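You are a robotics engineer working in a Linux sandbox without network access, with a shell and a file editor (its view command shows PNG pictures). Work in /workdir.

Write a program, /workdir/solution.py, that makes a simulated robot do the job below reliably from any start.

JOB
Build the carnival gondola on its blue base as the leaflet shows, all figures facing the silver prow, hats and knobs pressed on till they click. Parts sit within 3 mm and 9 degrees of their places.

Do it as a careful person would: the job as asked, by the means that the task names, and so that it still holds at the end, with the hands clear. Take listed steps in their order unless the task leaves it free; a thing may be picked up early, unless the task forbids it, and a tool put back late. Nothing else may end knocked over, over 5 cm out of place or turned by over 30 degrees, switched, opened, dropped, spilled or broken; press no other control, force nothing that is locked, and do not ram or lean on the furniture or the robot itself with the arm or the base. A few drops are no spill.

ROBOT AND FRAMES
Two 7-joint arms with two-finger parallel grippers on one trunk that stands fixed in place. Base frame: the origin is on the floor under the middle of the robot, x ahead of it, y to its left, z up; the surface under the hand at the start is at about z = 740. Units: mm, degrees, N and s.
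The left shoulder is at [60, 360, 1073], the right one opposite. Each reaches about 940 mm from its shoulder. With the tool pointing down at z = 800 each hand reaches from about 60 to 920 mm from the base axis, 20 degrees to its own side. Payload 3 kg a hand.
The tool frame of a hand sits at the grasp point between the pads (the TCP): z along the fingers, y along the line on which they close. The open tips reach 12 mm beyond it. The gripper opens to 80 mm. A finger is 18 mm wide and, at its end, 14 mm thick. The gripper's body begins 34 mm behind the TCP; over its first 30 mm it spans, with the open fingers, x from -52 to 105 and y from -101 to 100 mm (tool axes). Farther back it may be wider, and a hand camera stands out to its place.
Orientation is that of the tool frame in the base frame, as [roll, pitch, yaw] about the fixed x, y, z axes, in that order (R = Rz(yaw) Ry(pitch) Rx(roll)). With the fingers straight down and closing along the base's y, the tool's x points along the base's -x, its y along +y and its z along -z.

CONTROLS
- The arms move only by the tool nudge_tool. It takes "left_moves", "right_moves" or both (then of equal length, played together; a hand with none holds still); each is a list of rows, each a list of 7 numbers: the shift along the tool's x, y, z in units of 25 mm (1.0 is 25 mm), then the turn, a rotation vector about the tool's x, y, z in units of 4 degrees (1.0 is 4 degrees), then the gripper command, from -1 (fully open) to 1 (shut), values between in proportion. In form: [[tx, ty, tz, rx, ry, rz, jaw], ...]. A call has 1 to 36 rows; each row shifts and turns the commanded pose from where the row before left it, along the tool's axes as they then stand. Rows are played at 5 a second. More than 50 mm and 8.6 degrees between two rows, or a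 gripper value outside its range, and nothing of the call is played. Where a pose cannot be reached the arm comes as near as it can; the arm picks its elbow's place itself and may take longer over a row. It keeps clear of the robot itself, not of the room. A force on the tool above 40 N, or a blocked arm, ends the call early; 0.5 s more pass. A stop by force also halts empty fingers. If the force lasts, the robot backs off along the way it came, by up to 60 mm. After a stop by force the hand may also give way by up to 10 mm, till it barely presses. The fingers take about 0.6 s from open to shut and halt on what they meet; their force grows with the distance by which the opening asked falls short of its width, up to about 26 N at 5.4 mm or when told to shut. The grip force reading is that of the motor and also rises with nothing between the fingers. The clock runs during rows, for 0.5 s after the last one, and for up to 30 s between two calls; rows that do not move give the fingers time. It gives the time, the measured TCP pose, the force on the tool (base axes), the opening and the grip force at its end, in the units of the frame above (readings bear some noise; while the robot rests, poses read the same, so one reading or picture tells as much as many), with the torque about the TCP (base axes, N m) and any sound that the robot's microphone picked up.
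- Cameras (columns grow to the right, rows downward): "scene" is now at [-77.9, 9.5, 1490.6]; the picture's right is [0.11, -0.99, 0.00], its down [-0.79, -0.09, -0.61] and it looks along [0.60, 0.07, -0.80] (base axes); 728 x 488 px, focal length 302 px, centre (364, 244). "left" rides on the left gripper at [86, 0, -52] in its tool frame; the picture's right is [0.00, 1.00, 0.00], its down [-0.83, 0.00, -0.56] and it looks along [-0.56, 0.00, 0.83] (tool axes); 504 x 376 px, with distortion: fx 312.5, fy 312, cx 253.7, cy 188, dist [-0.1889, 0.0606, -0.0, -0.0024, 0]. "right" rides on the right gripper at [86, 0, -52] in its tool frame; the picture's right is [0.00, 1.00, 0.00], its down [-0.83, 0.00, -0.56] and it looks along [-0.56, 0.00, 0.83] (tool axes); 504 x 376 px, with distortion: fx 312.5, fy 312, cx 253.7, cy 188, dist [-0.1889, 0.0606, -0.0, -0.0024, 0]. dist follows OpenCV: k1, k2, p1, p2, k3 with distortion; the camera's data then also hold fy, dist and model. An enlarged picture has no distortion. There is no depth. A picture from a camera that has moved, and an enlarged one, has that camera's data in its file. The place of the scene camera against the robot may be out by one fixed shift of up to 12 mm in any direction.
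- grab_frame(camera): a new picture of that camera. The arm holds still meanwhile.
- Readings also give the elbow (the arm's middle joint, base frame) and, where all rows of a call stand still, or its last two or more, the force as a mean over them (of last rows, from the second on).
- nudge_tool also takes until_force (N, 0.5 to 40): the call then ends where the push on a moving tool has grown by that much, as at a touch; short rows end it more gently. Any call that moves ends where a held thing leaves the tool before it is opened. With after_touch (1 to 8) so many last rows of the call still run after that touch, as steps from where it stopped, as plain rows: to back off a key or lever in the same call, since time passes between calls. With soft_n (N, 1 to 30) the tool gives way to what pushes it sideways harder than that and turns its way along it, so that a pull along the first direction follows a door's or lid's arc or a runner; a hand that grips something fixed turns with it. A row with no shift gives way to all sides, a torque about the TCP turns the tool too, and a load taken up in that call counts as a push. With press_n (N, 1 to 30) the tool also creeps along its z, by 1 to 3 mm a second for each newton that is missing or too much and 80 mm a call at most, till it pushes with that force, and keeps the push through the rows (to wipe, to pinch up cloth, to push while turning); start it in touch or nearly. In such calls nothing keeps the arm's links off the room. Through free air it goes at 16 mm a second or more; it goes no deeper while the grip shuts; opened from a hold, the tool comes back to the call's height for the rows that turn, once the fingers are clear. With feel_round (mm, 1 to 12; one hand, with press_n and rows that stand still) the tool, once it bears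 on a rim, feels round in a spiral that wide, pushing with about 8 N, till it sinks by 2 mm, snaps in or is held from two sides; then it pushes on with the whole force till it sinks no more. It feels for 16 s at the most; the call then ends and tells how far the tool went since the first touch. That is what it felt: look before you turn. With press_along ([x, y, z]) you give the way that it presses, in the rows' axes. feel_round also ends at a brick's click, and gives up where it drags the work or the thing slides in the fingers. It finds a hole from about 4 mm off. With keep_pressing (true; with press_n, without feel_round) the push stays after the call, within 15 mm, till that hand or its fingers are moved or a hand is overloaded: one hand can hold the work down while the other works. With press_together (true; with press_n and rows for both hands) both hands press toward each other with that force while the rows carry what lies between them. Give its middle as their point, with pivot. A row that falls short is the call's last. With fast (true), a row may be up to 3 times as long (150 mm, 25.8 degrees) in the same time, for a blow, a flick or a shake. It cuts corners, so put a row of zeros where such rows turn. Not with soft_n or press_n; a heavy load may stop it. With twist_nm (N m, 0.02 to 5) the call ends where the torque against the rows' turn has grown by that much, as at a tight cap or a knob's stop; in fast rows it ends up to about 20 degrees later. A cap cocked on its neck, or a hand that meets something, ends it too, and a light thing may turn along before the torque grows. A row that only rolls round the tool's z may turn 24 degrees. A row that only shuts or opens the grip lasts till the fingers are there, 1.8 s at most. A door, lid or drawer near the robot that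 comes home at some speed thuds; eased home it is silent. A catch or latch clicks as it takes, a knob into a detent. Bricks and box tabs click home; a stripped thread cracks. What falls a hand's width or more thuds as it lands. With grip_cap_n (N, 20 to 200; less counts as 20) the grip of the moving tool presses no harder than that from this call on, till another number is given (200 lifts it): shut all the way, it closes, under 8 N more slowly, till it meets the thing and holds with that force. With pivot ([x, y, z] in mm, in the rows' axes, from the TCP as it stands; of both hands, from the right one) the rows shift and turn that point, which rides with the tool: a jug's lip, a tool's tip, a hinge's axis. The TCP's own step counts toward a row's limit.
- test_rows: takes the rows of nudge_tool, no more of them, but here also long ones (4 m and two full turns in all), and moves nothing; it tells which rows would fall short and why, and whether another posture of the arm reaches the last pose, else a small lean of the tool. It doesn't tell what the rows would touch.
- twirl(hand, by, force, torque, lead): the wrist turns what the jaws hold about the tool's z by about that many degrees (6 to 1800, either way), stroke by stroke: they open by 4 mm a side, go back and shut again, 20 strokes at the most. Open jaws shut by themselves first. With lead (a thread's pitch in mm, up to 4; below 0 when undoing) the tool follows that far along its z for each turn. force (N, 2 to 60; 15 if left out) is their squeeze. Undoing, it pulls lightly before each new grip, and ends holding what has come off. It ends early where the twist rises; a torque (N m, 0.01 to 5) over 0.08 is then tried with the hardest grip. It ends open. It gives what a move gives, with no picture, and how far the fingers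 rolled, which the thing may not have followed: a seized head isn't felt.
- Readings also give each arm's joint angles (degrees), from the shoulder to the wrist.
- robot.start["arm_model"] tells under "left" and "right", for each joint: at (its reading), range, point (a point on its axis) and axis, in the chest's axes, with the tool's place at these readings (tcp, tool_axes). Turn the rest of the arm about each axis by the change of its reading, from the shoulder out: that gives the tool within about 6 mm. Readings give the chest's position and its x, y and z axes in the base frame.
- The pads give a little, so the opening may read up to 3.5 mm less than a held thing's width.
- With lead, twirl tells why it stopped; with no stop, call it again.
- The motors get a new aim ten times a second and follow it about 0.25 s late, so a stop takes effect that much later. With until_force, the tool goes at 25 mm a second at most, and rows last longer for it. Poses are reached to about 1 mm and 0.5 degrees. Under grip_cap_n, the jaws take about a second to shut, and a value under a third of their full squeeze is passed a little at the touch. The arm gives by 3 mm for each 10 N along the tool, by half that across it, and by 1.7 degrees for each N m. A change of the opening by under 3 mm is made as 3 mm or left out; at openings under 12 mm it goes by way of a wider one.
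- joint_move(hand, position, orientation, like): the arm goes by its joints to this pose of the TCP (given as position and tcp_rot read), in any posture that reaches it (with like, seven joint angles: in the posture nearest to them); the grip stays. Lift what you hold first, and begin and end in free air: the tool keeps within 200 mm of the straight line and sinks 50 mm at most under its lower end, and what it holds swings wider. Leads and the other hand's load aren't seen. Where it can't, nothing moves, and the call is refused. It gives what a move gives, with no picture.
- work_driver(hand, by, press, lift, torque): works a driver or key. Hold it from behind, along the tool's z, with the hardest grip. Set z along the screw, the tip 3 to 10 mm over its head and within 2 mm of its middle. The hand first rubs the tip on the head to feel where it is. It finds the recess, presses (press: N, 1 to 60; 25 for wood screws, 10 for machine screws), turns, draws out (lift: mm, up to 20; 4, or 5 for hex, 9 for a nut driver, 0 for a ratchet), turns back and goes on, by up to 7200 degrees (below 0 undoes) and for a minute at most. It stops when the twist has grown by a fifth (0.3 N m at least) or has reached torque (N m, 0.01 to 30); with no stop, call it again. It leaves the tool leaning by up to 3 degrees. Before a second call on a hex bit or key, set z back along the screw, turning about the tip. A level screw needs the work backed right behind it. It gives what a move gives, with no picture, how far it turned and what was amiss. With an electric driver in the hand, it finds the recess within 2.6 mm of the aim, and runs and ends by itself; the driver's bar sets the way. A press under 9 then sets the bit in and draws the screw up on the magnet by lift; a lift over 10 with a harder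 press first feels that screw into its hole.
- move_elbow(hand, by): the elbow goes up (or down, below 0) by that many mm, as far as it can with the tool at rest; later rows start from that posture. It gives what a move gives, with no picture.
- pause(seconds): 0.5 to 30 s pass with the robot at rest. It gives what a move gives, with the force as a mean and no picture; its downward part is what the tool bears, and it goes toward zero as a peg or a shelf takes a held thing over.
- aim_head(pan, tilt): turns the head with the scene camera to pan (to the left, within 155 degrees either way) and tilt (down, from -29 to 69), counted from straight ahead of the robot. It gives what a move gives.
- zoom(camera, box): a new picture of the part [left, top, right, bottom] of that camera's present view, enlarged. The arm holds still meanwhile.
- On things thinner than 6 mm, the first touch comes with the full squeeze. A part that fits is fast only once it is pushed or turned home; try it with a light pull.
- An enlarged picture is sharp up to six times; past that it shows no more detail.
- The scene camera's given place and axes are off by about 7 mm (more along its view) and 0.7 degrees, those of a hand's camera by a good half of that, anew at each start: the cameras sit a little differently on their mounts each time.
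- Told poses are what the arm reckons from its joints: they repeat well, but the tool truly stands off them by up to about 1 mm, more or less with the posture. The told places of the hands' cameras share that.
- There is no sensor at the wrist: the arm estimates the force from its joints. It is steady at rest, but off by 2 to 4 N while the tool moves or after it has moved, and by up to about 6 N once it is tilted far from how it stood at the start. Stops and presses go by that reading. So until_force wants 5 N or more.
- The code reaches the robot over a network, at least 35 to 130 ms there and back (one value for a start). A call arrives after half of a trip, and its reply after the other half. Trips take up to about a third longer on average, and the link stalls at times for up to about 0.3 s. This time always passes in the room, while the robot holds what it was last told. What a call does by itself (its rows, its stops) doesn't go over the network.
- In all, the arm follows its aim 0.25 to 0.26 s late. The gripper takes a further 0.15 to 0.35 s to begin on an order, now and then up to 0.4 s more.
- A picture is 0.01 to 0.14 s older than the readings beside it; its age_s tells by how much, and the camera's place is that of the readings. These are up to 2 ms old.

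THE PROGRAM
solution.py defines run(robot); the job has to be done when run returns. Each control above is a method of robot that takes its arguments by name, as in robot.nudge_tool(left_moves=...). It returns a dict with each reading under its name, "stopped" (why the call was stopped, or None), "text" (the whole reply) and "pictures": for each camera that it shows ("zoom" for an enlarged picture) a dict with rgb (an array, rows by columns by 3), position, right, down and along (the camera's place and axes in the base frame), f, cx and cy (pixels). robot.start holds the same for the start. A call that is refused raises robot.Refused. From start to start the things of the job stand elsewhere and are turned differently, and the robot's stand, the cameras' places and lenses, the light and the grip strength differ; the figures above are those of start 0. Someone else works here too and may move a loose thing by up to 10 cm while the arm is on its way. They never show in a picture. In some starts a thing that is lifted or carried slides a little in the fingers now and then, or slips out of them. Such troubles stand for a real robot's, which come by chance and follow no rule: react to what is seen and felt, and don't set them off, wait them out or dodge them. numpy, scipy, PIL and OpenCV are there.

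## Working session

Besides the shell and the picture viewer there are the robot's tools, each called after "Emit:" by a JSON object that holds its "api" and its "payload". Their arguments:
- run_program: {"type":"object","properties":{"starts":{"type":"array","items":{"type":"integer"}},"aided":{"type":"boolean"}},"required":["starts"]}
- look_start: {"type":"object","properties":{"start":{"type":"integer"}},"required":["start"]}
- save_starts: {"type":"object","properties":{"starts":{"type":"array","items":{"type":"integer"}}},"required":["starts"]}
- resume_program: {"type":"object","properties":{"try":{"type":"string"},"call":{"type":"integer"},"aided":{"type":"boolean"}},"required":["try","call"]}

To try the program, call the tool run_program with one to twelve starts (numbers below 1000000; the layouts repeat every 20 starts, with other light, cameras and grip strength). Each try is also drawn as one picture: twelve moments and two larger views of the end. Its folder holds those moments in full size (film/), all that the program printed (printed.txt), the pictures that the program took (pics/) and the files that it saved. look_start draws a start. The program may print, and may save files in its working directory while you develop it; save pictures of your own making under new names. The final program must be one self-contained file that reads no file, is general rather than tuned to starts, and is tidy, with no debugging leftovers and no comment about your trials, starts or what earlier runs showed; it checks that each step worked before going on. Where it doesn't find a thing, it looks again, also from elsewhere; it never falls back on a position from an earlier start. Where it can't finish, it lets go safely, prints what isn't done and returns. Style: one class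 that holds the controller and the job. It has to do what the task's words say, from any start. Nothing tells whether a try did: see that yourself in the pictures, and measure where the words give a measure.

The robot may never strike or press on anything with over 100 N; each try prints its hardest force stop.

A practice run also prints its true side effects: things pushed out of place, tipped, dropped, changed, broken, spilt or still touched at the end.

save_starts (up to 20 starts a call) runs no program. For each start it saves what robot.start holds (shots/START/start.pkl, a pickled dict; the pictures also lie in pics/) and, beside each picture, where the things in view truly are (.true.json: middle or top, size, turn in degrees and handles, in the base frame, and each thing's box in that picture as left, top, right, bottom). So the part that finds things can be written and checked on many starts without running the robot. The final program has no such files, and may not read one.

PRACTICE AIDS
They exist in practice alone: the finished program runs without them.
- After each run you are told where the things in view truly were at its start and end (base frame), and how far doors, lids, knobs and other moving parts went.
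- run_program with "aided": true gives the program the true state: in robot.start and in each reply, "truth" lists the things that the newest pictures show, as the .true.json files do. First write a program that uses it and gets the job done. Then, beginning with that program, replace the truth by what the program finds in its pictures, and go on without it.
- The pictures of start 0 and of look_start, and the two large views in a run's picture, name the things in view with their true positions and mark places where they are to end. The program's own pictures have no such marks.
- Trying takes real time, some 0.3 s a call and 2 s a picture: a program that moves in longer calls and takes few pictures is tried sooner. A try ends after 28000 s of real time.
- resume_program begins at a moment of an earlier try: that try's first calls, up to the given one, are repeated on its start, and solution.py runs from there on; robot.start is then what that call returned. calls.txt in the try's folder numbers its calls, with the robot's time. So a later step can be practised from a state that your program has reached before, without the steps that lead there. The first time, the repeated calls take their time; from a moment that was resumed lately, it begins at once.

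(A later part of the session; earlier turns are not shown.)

View /tmp/m.png

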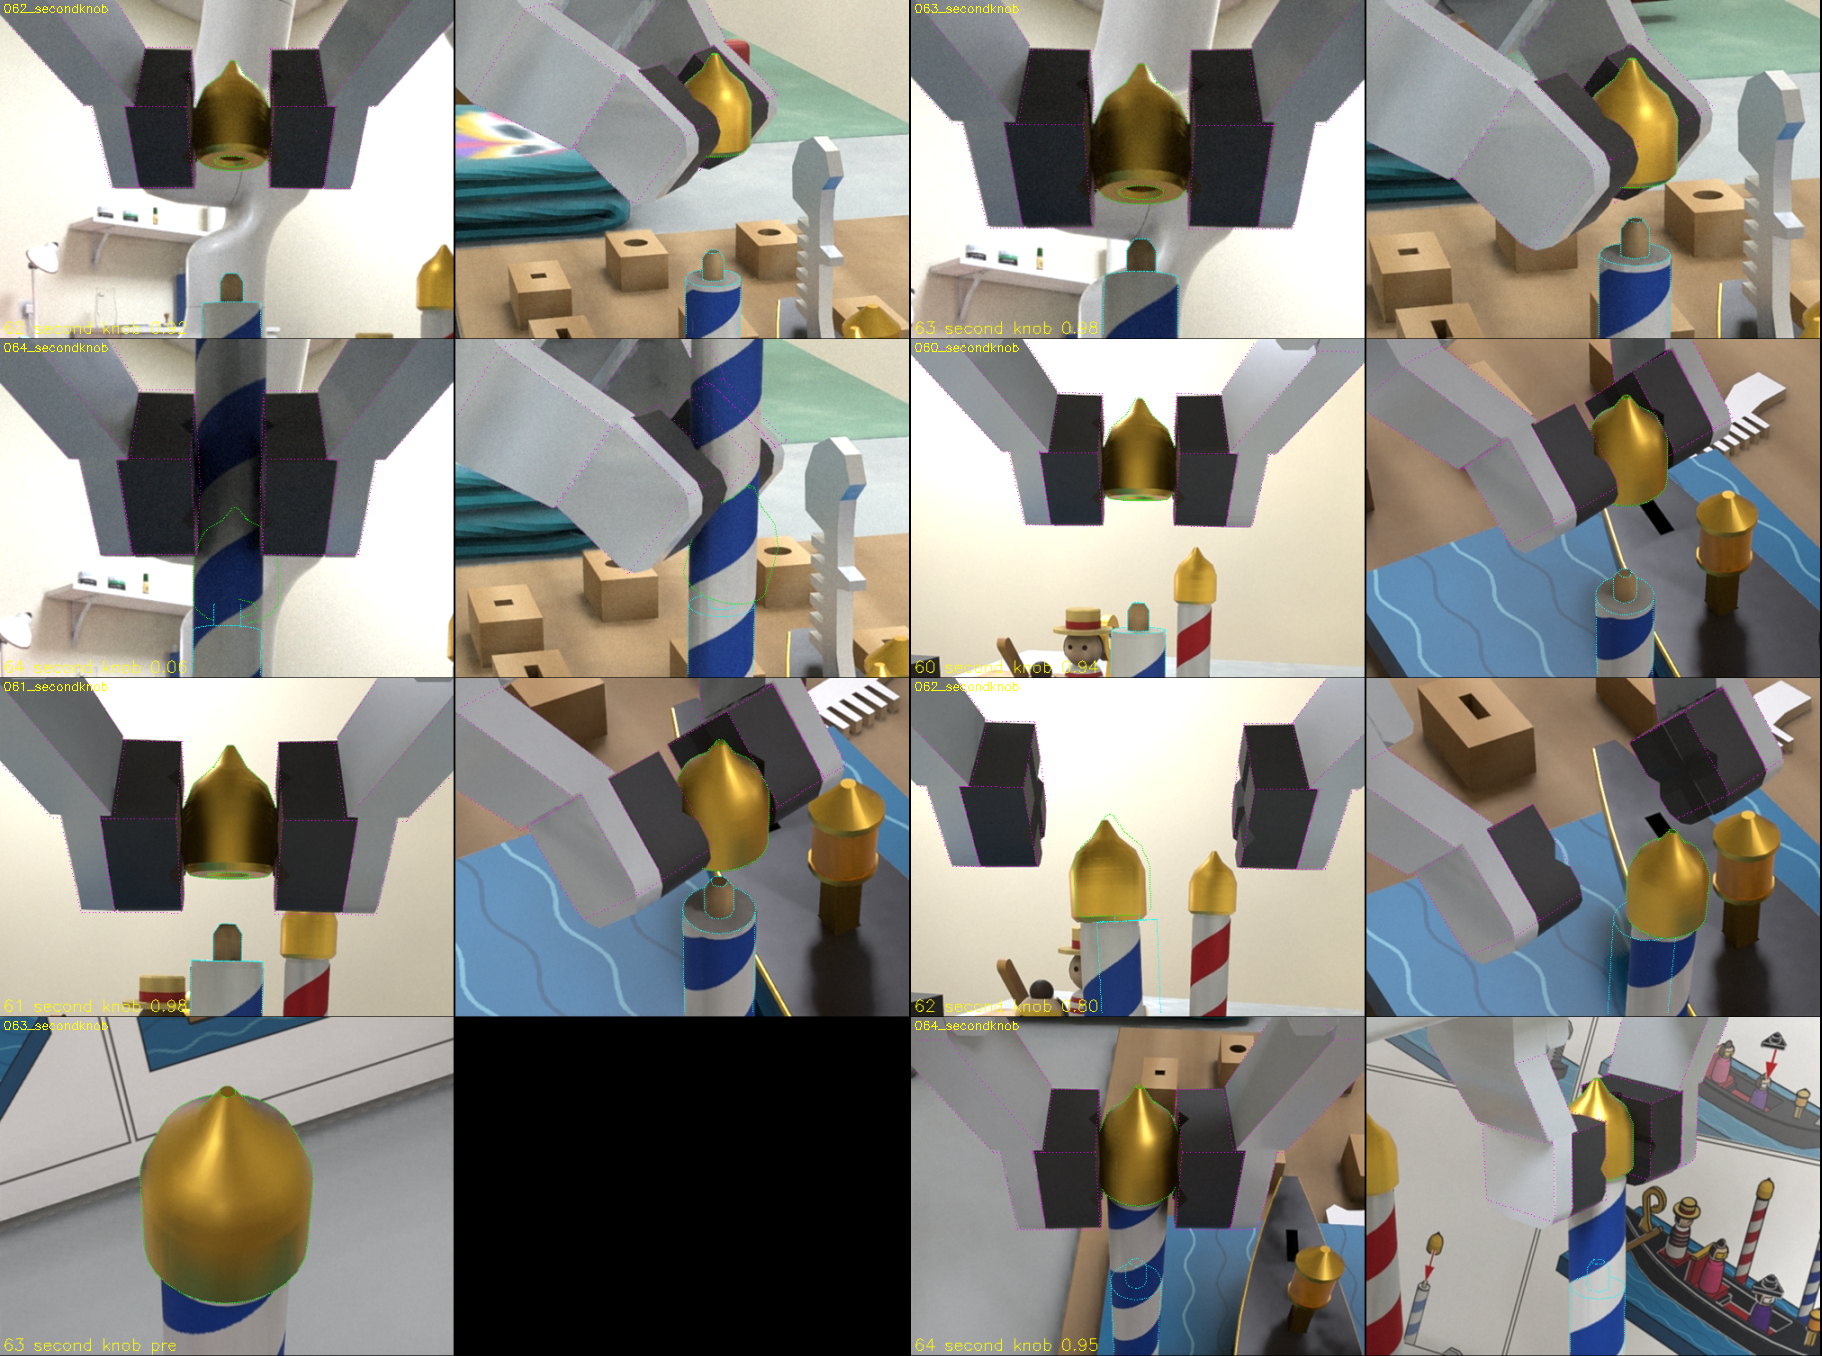

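```bash
cd /workdir && wc -l src/*.py && cat src/6_job.py
```

```text
   196 src/1_geom.py
   218 src/2_models.py
   191 src/3_vision.py
   305 src/3b_search.py
   195 src/4_arm.py
   869 src/6_job.py
  1974 total
# --------------------------------------------------------------------------------------------- job


class GondolaBuilder:
    def __init__(self, robot):
        self.robot, self.reading = robot, robot.start
        pictures = robot.start["pictures"]
        chest = frame(np.transpose(robot.start["chest axes"]), robot.start["chest position"])
        self.hands = [Record(name=name, arm=make_arm(robot.start["arm_model"][name], chest), lens=pictures[name],
                             mount=MOUNT, jaw=80.0, load=None, hold=None) for name in ("left", "right")]
        for hand, other in zip(self.hands, self.hands[::-1]):
            hand.aim, hand.other = self.tool(hand), other
        self.head = Record(name="scene", lens=pictures["scene"], camera=told_camera(pictures["scene"]))
        self.table = TABLE
        self.settled, self.last_seen, self.random = True, None, np.random.default_rng(0)
        self.parts = kit()
        self.base, self.board, self.leaflet, self.surroundings = (
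            Record(name=name, mesh=mesh(shell, 20), pose=None, done=False)
            for name, shell in (("base", base_shell()), ("board", board_shell()), ("leaflet", leaflet_shell()),
                                ("surroundings", surroundings_shell())))
        named = {thing.name: thing for thing in [self.base, *self.parts]}
        for part in self.parts:
            part.parent = named[part.parent]

    # readings

    def tool(self, hand):
        rotation = Rotation.from_euler("xyz", self.reading[hand.name + "_tcp_rot"], degrees=True)
        return frame(rotation.as_matrix(), self.reading[hand.name + "_position"])

    def joints(self, hand):
        return np.radians(self.reading[hand.name + "_joint angles"])

    def width(self, hand):
        return self.reading[hand.name + "_width"]

    def gripper(self, hand):
        """The bodies of the two fingers and of the palm."""
        shapes = [(FINGER, pose) for pose in finger_poses(self.width(hand))] + [(PALM, np.eye(4))]
        return [Record(name=(hand.name, k), mesh=shape, pose=self.tool(hand) @ pose) for k, (shape, pose) in enumerate(shapes)]

    def things(self, *left_out):
        """All that is known to stand on the table."""
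        names = [thing.name for thing in (*left_out, *(hand.load for hand in self.hands)) if thing]
        return [thing for thing in (self.base, self.board, self.leaflet, *self.parts)
                if thing.pose is not None and thing.name not in names]

    # moves

    def note(self, reading):
        self.reading, self.settled = reading, False
        for hand in self.hands:
            part = hand.load
            if part:
                part.pose = self.tool(hand) @ hand.hold
                part.clicked |= any(sound in reading["text"] for sound in ("snap", "click"))
                if self.width(hand) < 1.5:
                    hand.load = None
                    self.forget(part)
                    raise RuntimeError(f"the {part.name} slipped out of the fingers")

    def forget(self, part):
        if self.last_seen is None:
            self.last_seen = middle_of(part)
        part.pose, part.measured = None, False

    def glide(self, hand, *legs, **options):
        """Moves the tool along straight legs, each a goal and the mm for a row. Tells whether it got there."""
        poses = [hand.aim]
        for goal, mm in legs:
            poses += line(poses[-1], goal, mm, min(mm, 6))
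        for first in range(0, len(poses) - 1, 36):
            stretch = poses[first:first + 37]
            rows = [[*(inv(a) @ b)[:3, 3] / 25, *np.degrees(turn_between(a, b)) / 4, 1 - hand.jaw / 40]
                    for a, b in zip(stretch, stretch[1:])]
            self.reading = self.robot.nudge_tool(**{hand.name + "_moves": np.array(rows).tolist()}, **options)
            stopped = self.reading["stopped"]
            hand.aim = self.tool(hand) if stopped else stretch[-1]
            self.note(self.reading)
            if stopped:
                return False
        return True

    def set_jaw(self, hand, width):
        if hand.jaw != min(width, 80.0):
            hand.jaw = min(width, 80.0)
            self.glide(hand, (hand.aim, 1), (hand.aim, 1))

    def route(self, hand, goal):
        """The lowest clear way across to a place over the goal: its poses, their postures and the room for the other arm."""
        arm, start = hand.arm, hand.aim
        heights = relief(self.things() + [self.surroundings] * (self.surroundings.pose is not None), 20, self.table + 52)
        points = np.vstack([PALM_PROBES[::5], finger_probes(self.width(hand))[::8]])
        if hand.load:
            points = np.vstack([points, apply(hand.hold, hand.load.mesh.skin[:500])])
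        level = min(start[2, 3], goal[2, 3])
        while level < self.table + 500:
            ends = np.array([shift(z=max(level - pose[2, 3], 0)) @ pose for pose in (start, goal)])
            (first,), _ = postures(arm, ends[:1], self.joints(hand)[None])
            (last,), (awkward,) = postures(arm, ends[1:], postures(arm, [goal])[0])
            if np.isinf(awkward):
                return None
            length = max(gap(*ends)[0], 90 * np.abs(last - first).max())
            count = 1 + int(length / (120 if hand.load else 320))
            seeds = np.linspace(first, last, count + 1)
            poses = forward(arm, seeds)[0]
            straight = poses.copy()
            straight[:, :3, 3] = np.linspace(*ends[:, :3, 3], count + 1)
            joints, awkward = postures(arm, straight, seeds)
            reached = np.isfinite(awkward)
            poses[reached], seeds[reached] = straight[reached], joints[reached]
            poses[[0, -1]] = ends
            passed = np.vstack([np.linspace(a, b, 3 + int(length / count / 18)) for a, b in zip(seeds, seeds[1:])])
            short = 18 + max(sunk(heights, forward(arm, passed)[0], points).max(), arm_sunk(heights, arm, passed).max())
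            if short <= 0:
                room = arm_gaps(arm, passed, hand.other.arm, self.joints(hand.other))
                return Record(poses=poses, joints=seeds, crowded=room.min() < min(room[0] - 5, 10))
            level += max(short, 10)
        return None

    def swing(self, hand, pose, joints):
        """Moves the arm to a pose by its joints, or in a straight line if the robot finds no way for that."""
        angles = Rotation.from_matrix(pose[:3, :3]).as_euler("xyz", degrees=True)
        try:
            self.reading = self.robot.joint_move(hand=hand.name, position=pose[:3, 3].tolist(), orientation=angles.tolist(),
                                                 like=np.degrees(joints).tolist())
        except self.robot.Refused:
            self.glide(hand, (pose, 20))
        else:
            hand.aim = self.tool(hand) if self.reading["stopped"] else pose
            self.note(self.reading)
        if self.reading["stopped"] or gap(self.tool(hand), pose)[0] > 12:
            raise RuntimeError(self.reading["stopped"] or "the arm fell short")

    def travel(self, hand, goal):
        """Takes the hand up as far as needed, across by its joints, and down to the goal."""
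        route = self.route(hand, goal)
        if route and route.crowded and not hand.other.load:
            self.park(hand.other)
        if not route:
            raise RuntimeError("no clear way")
        if route.poses[0][2, 3] > hand.aim[2, 3] + 1:
            self.glide(hand, (route.poses[0], 15 if hand.load else 30))
        for pose, joints in zip(route.poses[1:], route.joints[1:]):
            self.swing(hand, pose, joints)
        if hand.aim[2, 3] > goal[2, 3] + 0.1 and not self.glide(hand, (goal, 12)):
            raise RuntimeError(self.reading["stopped"])

    def park(self, hand):
        rest = shift(240, np.sign(hand.arm.points[0, 1]) * 660, self.table + 340) @ DOWN
        if gap(hand.aim, rest)[0] > 5:
            self.travel(hand, rest)

    # pictures

    def camera(self, eye):
        return eye.camera if eye is self.head else self.tool(eye) @ eye.mount

    def lens_pixels(self, eye, points):
        """Where points are in the plain picture of a camera."""
        local = apply(inv(self.camera(eye)), points)
        flat = np.clip(local[:, :2] / np.maximum(local[:, 2:], 1), -1.3, 1.3)
        k1, k2 = eye.lens.get("dist", (0, 0))[:2]
        square = (flat ** 2).sum(1, keepdims=True)
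        return flat * (1 + k1 * square + k2 * square ** 2) * eye.lens["f"] + [eye.lens["cx"], eye.lens["cy"]]

    def picture(self, eye, points, enlarged=1.0):
        """A view of the points by the head or a hand, joined from several pictures if one is not enlarged enough."""
        if not self.settled:
            self.note(self.robot.pause(seconds=0.6))
            self.settled = True
        size = np.array(eye.lens["rgb"].shape[1::-1])
        pixels = self.lens_pixels(eye, points).clip(0, size)
        low, high = pixels.min(0), pixels.max(0)
        box = np.ceil(size * np.clip(((high - low + 4) / size).max(), 1 / 6, 1 / enlarged))
        counts = np.where(enlarged > 1, 1 + np.ceil((high - low - box).clip(0) / (0.9 * box)), 1).astype(int)
        tiles = []
        for cell in np.ndindex(*counts):
            corner = (low + high - box) / 2 + 0.9 * box * (cell - (counts - 1) / 2)
            corner = corner.round().clip(0, size - box)
            reply = self.robot.zoom(camera=eye.name, box=np.r_[corner, corner + box].astype(int).tolist())
            tiles.append(reply["pictures"]["zoom"])
        f = tiles[0]["f"]
        starts = np.array([[-tile["cx"] * f / tile["f"], -tile["cy"] * f / tile["f"]] for tile in tiles])
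        whole = np.max([start + size * f / tile["f"] for start, tile in zip(starts, tiles)], 0) - starts.min(0)
        rgb = np.zeros((*whole.round().astype(int)[::-1], 3), np.uint8)
        for start, tile in zip(starts - starts.min(0), tiles):
            factor = f / tile["f"]
            cv2.warpAffine(np.asarray(tile["rgb"], np.uint8), np.c_[factor * np.eye(2), start + (factor - 1) / 2],
                           rgb.shape[1::-1], rgb, borderMode=cv2.BORDER_TRANSPARENT)
        grippers = {hand.name: self.gripper(hand) for hand in self.hands}
        scene = [self.base, self.board, self.leaflet, *self.parts, *grippers["left"], *grippers["right"]]
        return make_view(rgb, self.camera(eye), f, -starts.min(0) - 0.5, scene, eye=eye, grippers=grippers)

    def viewpoints(self, hand, target, rises, distances):
        """Clear poses from which the hand's camera looks down on the target at these angles, with their costs."""
        sight = hand.mount @ turn(x=-8)
        poses = np.array([shift(*target) @ turn(z=way) @ DOWN @ turn(y=rise - 48) @ shift(*-apply(sight, [0, 0, distance]))
                          for way in range(0, 360, 15) for rise in rises for distance in distances])
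        joints, costs = postures(hand.arm, poses)
        heights = relief(self.things() + [self.surroundings], 20, self.table + 52)
        costs[np.maximum(sunk(heights, poses, np.r_[PALM_PROBES[::5], finger_probes(80)[::8]]),
                         arm_sunk(heights, hand.arm, joints)) > -22] = np.inf
        room = arm_gaps(hand.arm, joints, hand.other.arm, self.joints(hand.other))
        costs += np.where(room < 25, np.inf if hand.other.load else 1.0, 0) + 0.1 * np.abs(joints - self.joints(hand)).max(1)
        return [(cost, pose) for cost, pose in zip(costs, poses) if np.isfinite(cost)]

    def take_stand(self, hands, target, rises, distances, drawback):
        """Takes one of the hands to where its camera has the least drawback, and returns that hand."""
        stands = [(cost + drawback((pose @ hand.mount)[:3, 3]), hand, pose)
                  for hand in hands for cost, pose in self.viewpoints(hand, target, rises, distances)]
        for _, hand, pose in sorted(stands, key=lambda stand: stand[0])[:25]:
            route = self.route(hand, pose)
            if route and not (route.crowded and hand.other.load):
                self.travel(hand, pose)
                return hand
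        raise RuntimeError("no place to look from")

    # getting ready

    def calibrate(self, hand):
        """Finds where the camera sits on the hand from pictures of the fingers."""
        def finger_views(width, groups, margin):
            self.set_jaw(hand, width)
            fingers = self.gripper(hand)
            return [self.picture(hand, np.vstack([around(fingers[k], margin) for k in group])) for group in groups]

        def adjust(views, slack, reaches):
            fit(views, [], [(views, slack)], lambda view: view.grippers[hand.name][:2], reaches)
            hand.mount = inv(self.tool(hand)) @ views[0].camera

        view, = finger_views(30, [(0, 1)], 14)
        shell = sum((placed(pose, finger_shell()) for pose in finger_poses(self.width(hand))), [])
        view.scene, tool, axes = [], self.tool(hand), view.camera[:3, :3]
        poses = [shift(*depth * axes[:, 2]) @ tool for depth in range(-18, 19, 3)]
        _, pose = seek([view], Record(name="fingers", mesh=mesh(shell)), poses, grid(0.7, 18, 18, 0) @ axes.T, 1.5)[0]
        view.camera = tool @ inv(pose) @ view.camera
        adjust([view], leeway(3, 0.2), (2, 1.5, 1, 0.6, 0.4))
        views = finger_views(4, [(0, 1)], 1) + finger_views(42, [(0,), (1,)], 1) + finger_views(80, [(0,), (1,)], 1)
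        adjust(views, leeway(2, 0.5), (1, 0.7, 0.5, 0.3, 0.2, 0.15, 0.15))
        return np.mean([max(edge_match(view, finger) for finger in view.grippers[hand.name][:2]) for view in views])

    def find_base(self):
        """Finds the base with the head, if need be with the arms out of the way and the head turned."""
        for pan in (0, 30, -30, None):
            view = self.picture(self.head, [[x, y, self.table] for x in (250, 1000) for y in (-450, 450)])
            pose = blue_slab(view)
            if pose is not None:
                break
            if pan is None:
                raise RuntimeError("the base is not to be seen")
            for hand in self.hands:
                self.park(hand)
            self.note(self.robot.aim_head(pan=pan, tilt=52))
            self.head.camera = told_camera(self.robot.grab_frame(camera="scene")["pictures"]["scene"])
        both = Record(name="base", mesh=BASE_ON_BOARD)
        sight = unit(pose[:3, 3] - view.camera[:3, 3])
        poses = [shift(*depth * sight) @ pose @ turn(z=way + more)
                 for depth in range(-40, 41, 10) for way in (0, 180) for more in range(-3, 4)]
        guesses = [body_at(both, pose) for _, pose in seek([view], both, poses, grid(3, 24, 24, 0), 0.3)[:3]]
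        for guess in guesses:
            fit([view], [(guess, leeway(10, [1, 1, 3]))], reaches=np.geomspace(8, 2, 8))
        view.base = max(guesses, key=lambda guess: edge_match(view, guess)).pose
        self.set_base(view.base)
        return view
< truncated lines 274-607 >
...   fit([view, *part.views], [(guess, leeway([2, 2, 0.4], 2))], [([old], STAND) for old in part.views],
            reaches=np.geomspace(2.5, 0.25, 8))
        print("   pregrasp", round(likeness([view], part, guess.pose), 2), middle_of(guess) - middle_of(part))  #D
        SHOW([view], [guess], "pre")  #D
        if likeness([view], part, guess.pose) < FAINTLY:
            raise RuntimeError(f"the {part.name} is not where it was")
        part.pose = nearest_spin(part, guess.pose, part.pose)
        self.grasp(part, plan, UP, height)
        self.withdraw(hand, UP, (18, 3), (height + 10, 10))

    def hand_over(self, part, lifting):
        """Passes a held part to the other hand and seats it with that."""
        giver, taker, seating = lifting.hand, lifting.hand.other, lifting.onward
        tool = lifting.goal @ inv(seating.hold)
        self.park(taker)
        self.set_jaw(taker, seating.grip.width + SPARE)
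        self.travel(giver, lifting.goal @ inv(giver.hold))
        self.travel(taker, tool @ shift(z=-APART))
        try:
            self.glide(taker, (tool @ shift(z=-70), 12), (tool @ shift(z=-40), 5))
            if self.size_up([giver, taker], part, 9) < FAINTLY:
                raise RuntimeError(f"the {part.name} does not sit in the fingers as it should")
            giver.hold = inv(self.tool(giver)) @ inv(taker.drift) @ part.pose
            part.pose = self.tool(giver) @ giver.hold
            self.grasp(part, seating, -(part.pose @ inv(seating.hold))[:3, 2], 40)
            self.release(giver, lifting.grip.width + SPARE, -giver.aim[:3, 2])
            self.withdraw(giver, -giver.aim[:3, 2], (APART - 30, 15))
        finally:
            self.withdraw(taker, -taker.aim[:3, 2], (60 if taker.load else APART - 40, 12))
        self.park(giver)
        self.insert(part, seating)

    def watch(self, hand, part, goal):
        """Takes the other hand to where it sees a held part and its seat from another side. Returns the eyes."""
        mouth = apply(goal, part.depth * UP)
        foot = part.mesh.skin[part.mesh.skin[:, 2] < 30][:30]
        points = np.vstack([apply(shift(z=part.depth + 8) @ goal, foot), apply(part.pose, foot), mouth + circle(6, 2)])

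        def drawback(eye):
            aside = (1 - (unit((eye - mouth)[:2]) @ hand.aim[:2, 1]) ** 2) ** 2
            return (5 * self.blocked(eye, points) + 3 * aside + 8 * max(0, 0.4 - broadside(part, eye))
                    + np.linalg.norm(eye - mouth) / 250)

        try:
            self.set_jaw(hand.other, 80)
            return [hand, self.take_stand([hand.other], mouth + 10 * UP, (16, 23, 31, 40), (240, 310, 380, 450), drawback)]
        except (RuntimeError, self.robot.Refused) as trouble:
            print("   no observer", trouble)  #D
            if not hand.load:
                raise
            return [hand]

    def size_up(self, eyes, part, slack, *parents):
        """Measures a part between the first hand's fingers, and its parent in the same pictures. Returns its likeness."""
        hand, tool, before = eyes[0], self.tool(eyes[0]), part.pose
        fingers = self.gripper(hand)[:2]
        joint = np.vstack([apply(part.pose, circle(14, part.depth)),
                           *(apply(parent.pose @ part.seat, circle(14, part.depth - 12)) for parent in parents)])
        whole = np.r_[joint, around(part, 6 + part.mesh.radius / 8), apply(tool, oblong(24, self.width(hand) + 30, 0))]
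        regions = [whole, joint] if parents and 27 < part.mesh.radius < 100 else [whole]
        shots = [[self.picture(eye, region, 1.0 if eye is hand else 1.5) for region in regions] for eye in eyes]
        views, stands = sum(shots, []), [(group, leeway(1.5, 0.15)) for group in shots[1:]]
        if stands:
            fit(shots[1], [], stands, lambda view: [*fingers, *parents], np.geomspace(3, 0.8, 4))
        wide, density = [group[0] for group in shots], 1.5 * density_for(part)
        poses = [tool @ turn(y=swing) @ inv(tool) @ before for swing in np.linspace(-3, 3, 13) * slack]
        ranked = seek(wide, part, poses, grid(1 / density, slack, 2, slack) @ tool[:3, :3].T, density)
        _, pose = best(fitted(wide, part, ranked, 2) + fitted(wide, part, [(0, before)], 1))
        part.pose = nearest_spin(part, pose, before)
        loose = [(part, leeway(2, 3))] + [(parent, leeway(2, 3 if part.clicks else [0.25, 0.25, 0.6])) for parent in parents]
        fit(views, loose, stands, lambda view: fingers, np.geomspace(2.5, 0.2, 9))
        eyes[-1].drift = views[-1].camera @ inv(self.camera(eyes[-1]))
        if hand.load:
            hand.hold = inv(tool) @ part.pose
        print("   size_up %.2f" % likeness(wide, part, part.pose), np.array([[edge_match(v, b) for v in views] for b in (part, *parents)]).ravel(), "moved", pv(inv(before) @ part.pose), "drift", apply(eyes[-1].drift, tool[:3, 3]) - tool[:3, 3],  #D
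              *(x for parent in parents for x in ("rel", pv(inv(nearest_spin(part, parent.pose @ part.seat, part.pose)) @ part.pose), "par", pv(inv(part.parent.pose @ part.seat) @ parent.pose @ part.seat))))  #D
        SHOW(views, [part, *parents] + fingers, "%.2f" % likeness(wide, part, part.pose))  #D
        return likeness(wide, part, part.pose)

    def insert(self, part, plan):
        """Lowers a held part onto its seat under both cameras, lets go, and looks whether it sits there."""
        hand, parent = plan.hand, body_at(part.parent, part.parent.pose)

        def above(height):
            goal = nearest_spin(part, parent.pose @ part.seat, plan.goal)
            return goal @ shift(z=height) @ inv(hand.hold)

        self.travel(hand, above(part.depth + 20))
        eyes = self.watch(hand, part, plan.goal)
        for _ in range(4):
            if self.size_up(eyes, part, 9, parent) < FAINTLY:
                raise RuntimeError(f"the {part.name} does not sit in the fingers as it should")
            self.glide(hand, (above(part.depth + 14), 3), (above(part.depth + 7), 2), until_force=10)
            self.size_up(eyes, part, 4, parent)
            self.glide(hand, (above(part.depth + 3), 1), (above(-3), 1), until_force=9)
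            sunk_by = part.depth - (inv(parent.pose @ part.seat) @ part.pose)[2, 3]
            print("   in", round(part.depth - sunk_by, 2), pv(inv(above(0)) @ self.tool(hand)), self.reading[hand.name + "_wrist_force"])  #D
            if sunk_by > 0.7 and self.press(hand, part) if part.clicks else sunk_by > 0.6 * part.depth:
                break
            self.glide(hand, (above(part.depth + 16), 3))
            parent.pose = part.parent.pose
        else:
            raise RuntimeError(f"the {part.name} does not go in")
        self.release(hand, plan.release, UP)
        part.pose = nearest_spin(part, parent.pose @ part.seat, part.pose)
        part.done = self.size_up(eyes, part, 4, parent) > FAIRLY and is_home(part, parent)
        print("   DONE" if part.done else "   NOT DONE", part.name, "%.2f %.1f" % offset_from(part, part.pose, parent.pose @ part.seat), "t", self.reading["t"])  #D

    def press(self, hand, part):
        """Presses a held part down, harder each time, till it clicks. Tells whether it did."""
        for force in (12, 20, 26, 30):
            if not part.clicked:
                along = hand.aim[:3, :3].T @ -part.pose[:3, 2]
                self.reading = self.robot.nudge_tool(**{hand.name + "_moves": [[0] * 6 + [1]] * 6},
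                                                     press_n=force, press_along=along.tolist())
                hand.aim = self.tool(hand)
                self.note(self.reading)
                print("   press", force, part.clicked, hand.aim[:3, 3], self.reading[hand.name + "_wrist_force"])  #D
        return part.clicked

    def release(self, hand, opening, way):
        hand.load = None
        self.set_jaw(hand, opening)
        self.withdraw(hand, way, (10, 2.5), (28, 6))

    def set_down(self, part, plan):
        hand, tool = plan.hand, plan.goal @ inv(plan.hand.hold)
        self.travel(hand, shift(z=25) @ tool)
        self.glide(hand, (shift(z=6) @ tool, 3), (shift(z=-2) @ tool, 1), until_force=6)
        self.release(hand, plan.release, UP)
        part.measured = False

    def let_go(self, hand):
        """Sets down what the hand holds at a free place."""
        part = hand.load
        if part:
            reliefs, goals = self.reliefs(), self.set_aside(part, part.pose)
            opening = min(round(self.width(hand)) + SPARE, 80)
            rises = (4 + sunk(reliefs[7], goals @ inv(hand.hold), np.r_[PALM_PROBES, finger_probes(opening)])).clip(0)
            goals[:, 2, 3] += rises
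            costs = self.effort(hand, goals @ inv(hand.hold), reliefs) + rises / 5
            self.set_down(part, Record(hand=hand, goal=goals[costs.argmin()], release=opening))

    def choose(self, part):
        """The plan and the action for the next move of a part. It may change roles with one that is just like it."""
        twins = [other for other in self.parts
                 if np.array_equal(other.mesh.corners, part.mesh.corners) and np.array_equal(other.mesh.paints, part.mesh.paints)
                 and other.measured and not other.done]
        for planner, action in ((self.plan_direct, self.insert), (self.plan_upright, self.set_down),
                                (self.plan_haul, self.set_down), (self.plan_handover, self.hand_over),
                                (self.plan_clear, self.set_down)):
            for twin in twins:
                part.pose, part.views, twin.pose, twin.views = twin.pose, twin.views, part.pose, part.views
                plan = planner(part)
                if plan:
                    print("PLAN", part.name, planner.__name__[5:], plan.hand.name, round(plan.cost, 2), plan.opening, plan.release, "tilts",  #D
                          [round(angle((pose @ inv(plan.hold))[:3, 2], -UP)) for pose in (part.pose, plan.goal)], "call", self.robot.n)  #D
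                    return plan, action
        part.measured = False
        raise RuntimeError(f"there is no way to grip the {part.name}")

    def add(self, part):
        """Takes a part to its seat, or to where it can be gripped for that."""
        for hand in self.hands:
            self.let_go(hand)
        self.locate([part])
        part.done = is_home(part, part.parent)
        if not part.done:
            plan, action = self.choose(part)
            self.pick(part, plan)
            action(part, plan)

    def attempt(self, step, *arguments):
        try:
            step(*arguments)
        except (RuntimeError, self.robot.Refused) as trouble:
            print("Trouble:", trouble)

    def build(self):
        for _ in range(3):
            if not self.base.done:
                self.attempt(self.get_ready)
        if self.base.done:
            self.attempt(self.locate, self.parts)
        for part in self.parts:
            for _ in range(7):
                if part.parent.done and not part.done:
                    self.attempt(self.add, part)
        for step in (self.let_go, self.park):
            for hand in self.hands:
                self.attempt(step, hand)
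        missing = [part.name for part in self.parts if not part.done]
        print("Not in place: " + ", ".join(missing) if missing else "The gondola is built.")


def is_home(part, parent):
    """Whether a part is on its seat, and has clicked if it is one that does."""
    mouth = shift(z=part.depth)
    mm, degrees = gap(part.pose @ mouth, nearest_spin(part, parent.pose @ part.seat, part.pose) @ mouth)
    return mm < 2.7 and degrees < 6 and (part.clicked or not part.clicks)


def handy(tool, roll):
    """Whether a tool points down well enough and closes level to within so many degrees."""
    return tool[2, 2] < -np.cos(np.radians(68)) and abs(tool[2, 1]) < np.sin(np.radians(roll))


def slant(tool):
    return (angle(tool[:3, 2], -UP) / 40) ** 2


def fitting_holds(part):
    """Poses of the tool, each with its grip, with which a part can be put on its seat."""
    up = part.pose[2, :3]
    level = np.degrees(np.arctan2(up[1], up[0])) * (abs(up[2]) < 0.996)
    return [(part.pose @ shift(*grip.point) @ turn(z=way) @ DOWN @ turn(y=lean) @ shift(z=-2.6), grip)
            for grip in part.grips for way in grip.ways or level + np.arange(0, 360, 15)
            for lean in np.arange(-grip.lean, grip.lean + 1, 7.5)]


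def hauling_holds(part):
    """Poses of the tool, each with its grip, that take a part from above however it lies."""
    cloud, weight = apply(part.pose, probes(part.mesh, 1.5)), apply(part.pose, part.mesh.skin.mean(0))
    holds = []
    for way in range(0, 180, 10):
        axes = shift(*weight) @ turn(z=way)
        points = apply(inv(axes), cloud)
        for x in grid(6, min(0.7 * part.mesh.radius, 50), 0, 0)[:, 0]:
            between = points[np.abs(points[:, 0] - x) < 8]
            if len(between) < 20:
                continue
            (_, low, bottom), (_, high, top) = between.min(0), between.max(0)
            one, other = (between[np.abs(between[:, 1] - y) < 0.6][:, ::2] for y in (low, high))
            skew = np.linalg.norm(one[:, None] - other, axis=2).min() / (high - low)
            tip = max(min(one[:, 1].mean(), other[:, 1].mean()) - 9, bottom + 1, top - 38)
            slack = min(one[:, 1].max(), other[:, 1].max()) - 2 - tip
            askance = max(abs(one[:, 0].mean() - x), abs(other[:, 0].mean() - x))
            pointed = 10 / (2 + min(np.ptp(one[:, 0]), np.ptp(other[:, 0])))
            if skew < 0.5 and slack > 0:
                pinch = grip(None, round(high - low), None, 0, slack, 8 * skew + abs(x) / 30 + askance / 6 + pointed)
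                holds += [(axes @ shift(x, (low + high) / 2, tip) @ turn(z=flip) @ on_tips(lean), pinch)
                          for flip in (0, 180) for lean in (0, -20, 20, -40, 40)]
    return holds


@functools.lru_cache
def on_tips(lean):
    """The pose of a leaning tool whose fingertips stand at the origin."""
    tool = DOWN @ turn(y=lean)
    corners = apply(tool, FINGER.corners)
    lowest = corners[:, 2].min()
    return shift(-corners[corners[:, 2] < lowest + 2, 0].mean(), 0, -lowest) @ tool


def nearest_spin(part, pose, other):
    """Of the poses in which a part looks the same, the one that is least turned from another."""
    between = pose[:3, :3].T @ other[:3, :3]
    way = np.degrees(np.arctan2(between[1, 0] - between[0, 1], between[0, 0] + between[1, 1]))
    step = 360 / part.symmetry
    return pose @ turn(z=way if part.symmetry == ROUND else step * round(way / step))


# Ways to open the fingers round a part: the cost, the spare width, and the room left round fingers and palm.
OPENINGS = (0, 20, 7, 12), (0.3, 13, 4, 12), (0.8, 26, 2, 7), (1, 8, 2, 4), (2.5, 4, 1, 4)
APART = 150
ATTITUDES = np.array([frame(rotation) for rotation in Rotation.random(4000, 0).as_matrix()])
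BASE_ON_BOARD = mesh(base_shell() + board_shell(), 20)


def run(robot):
    GondolaBuilder(robot).build()
```

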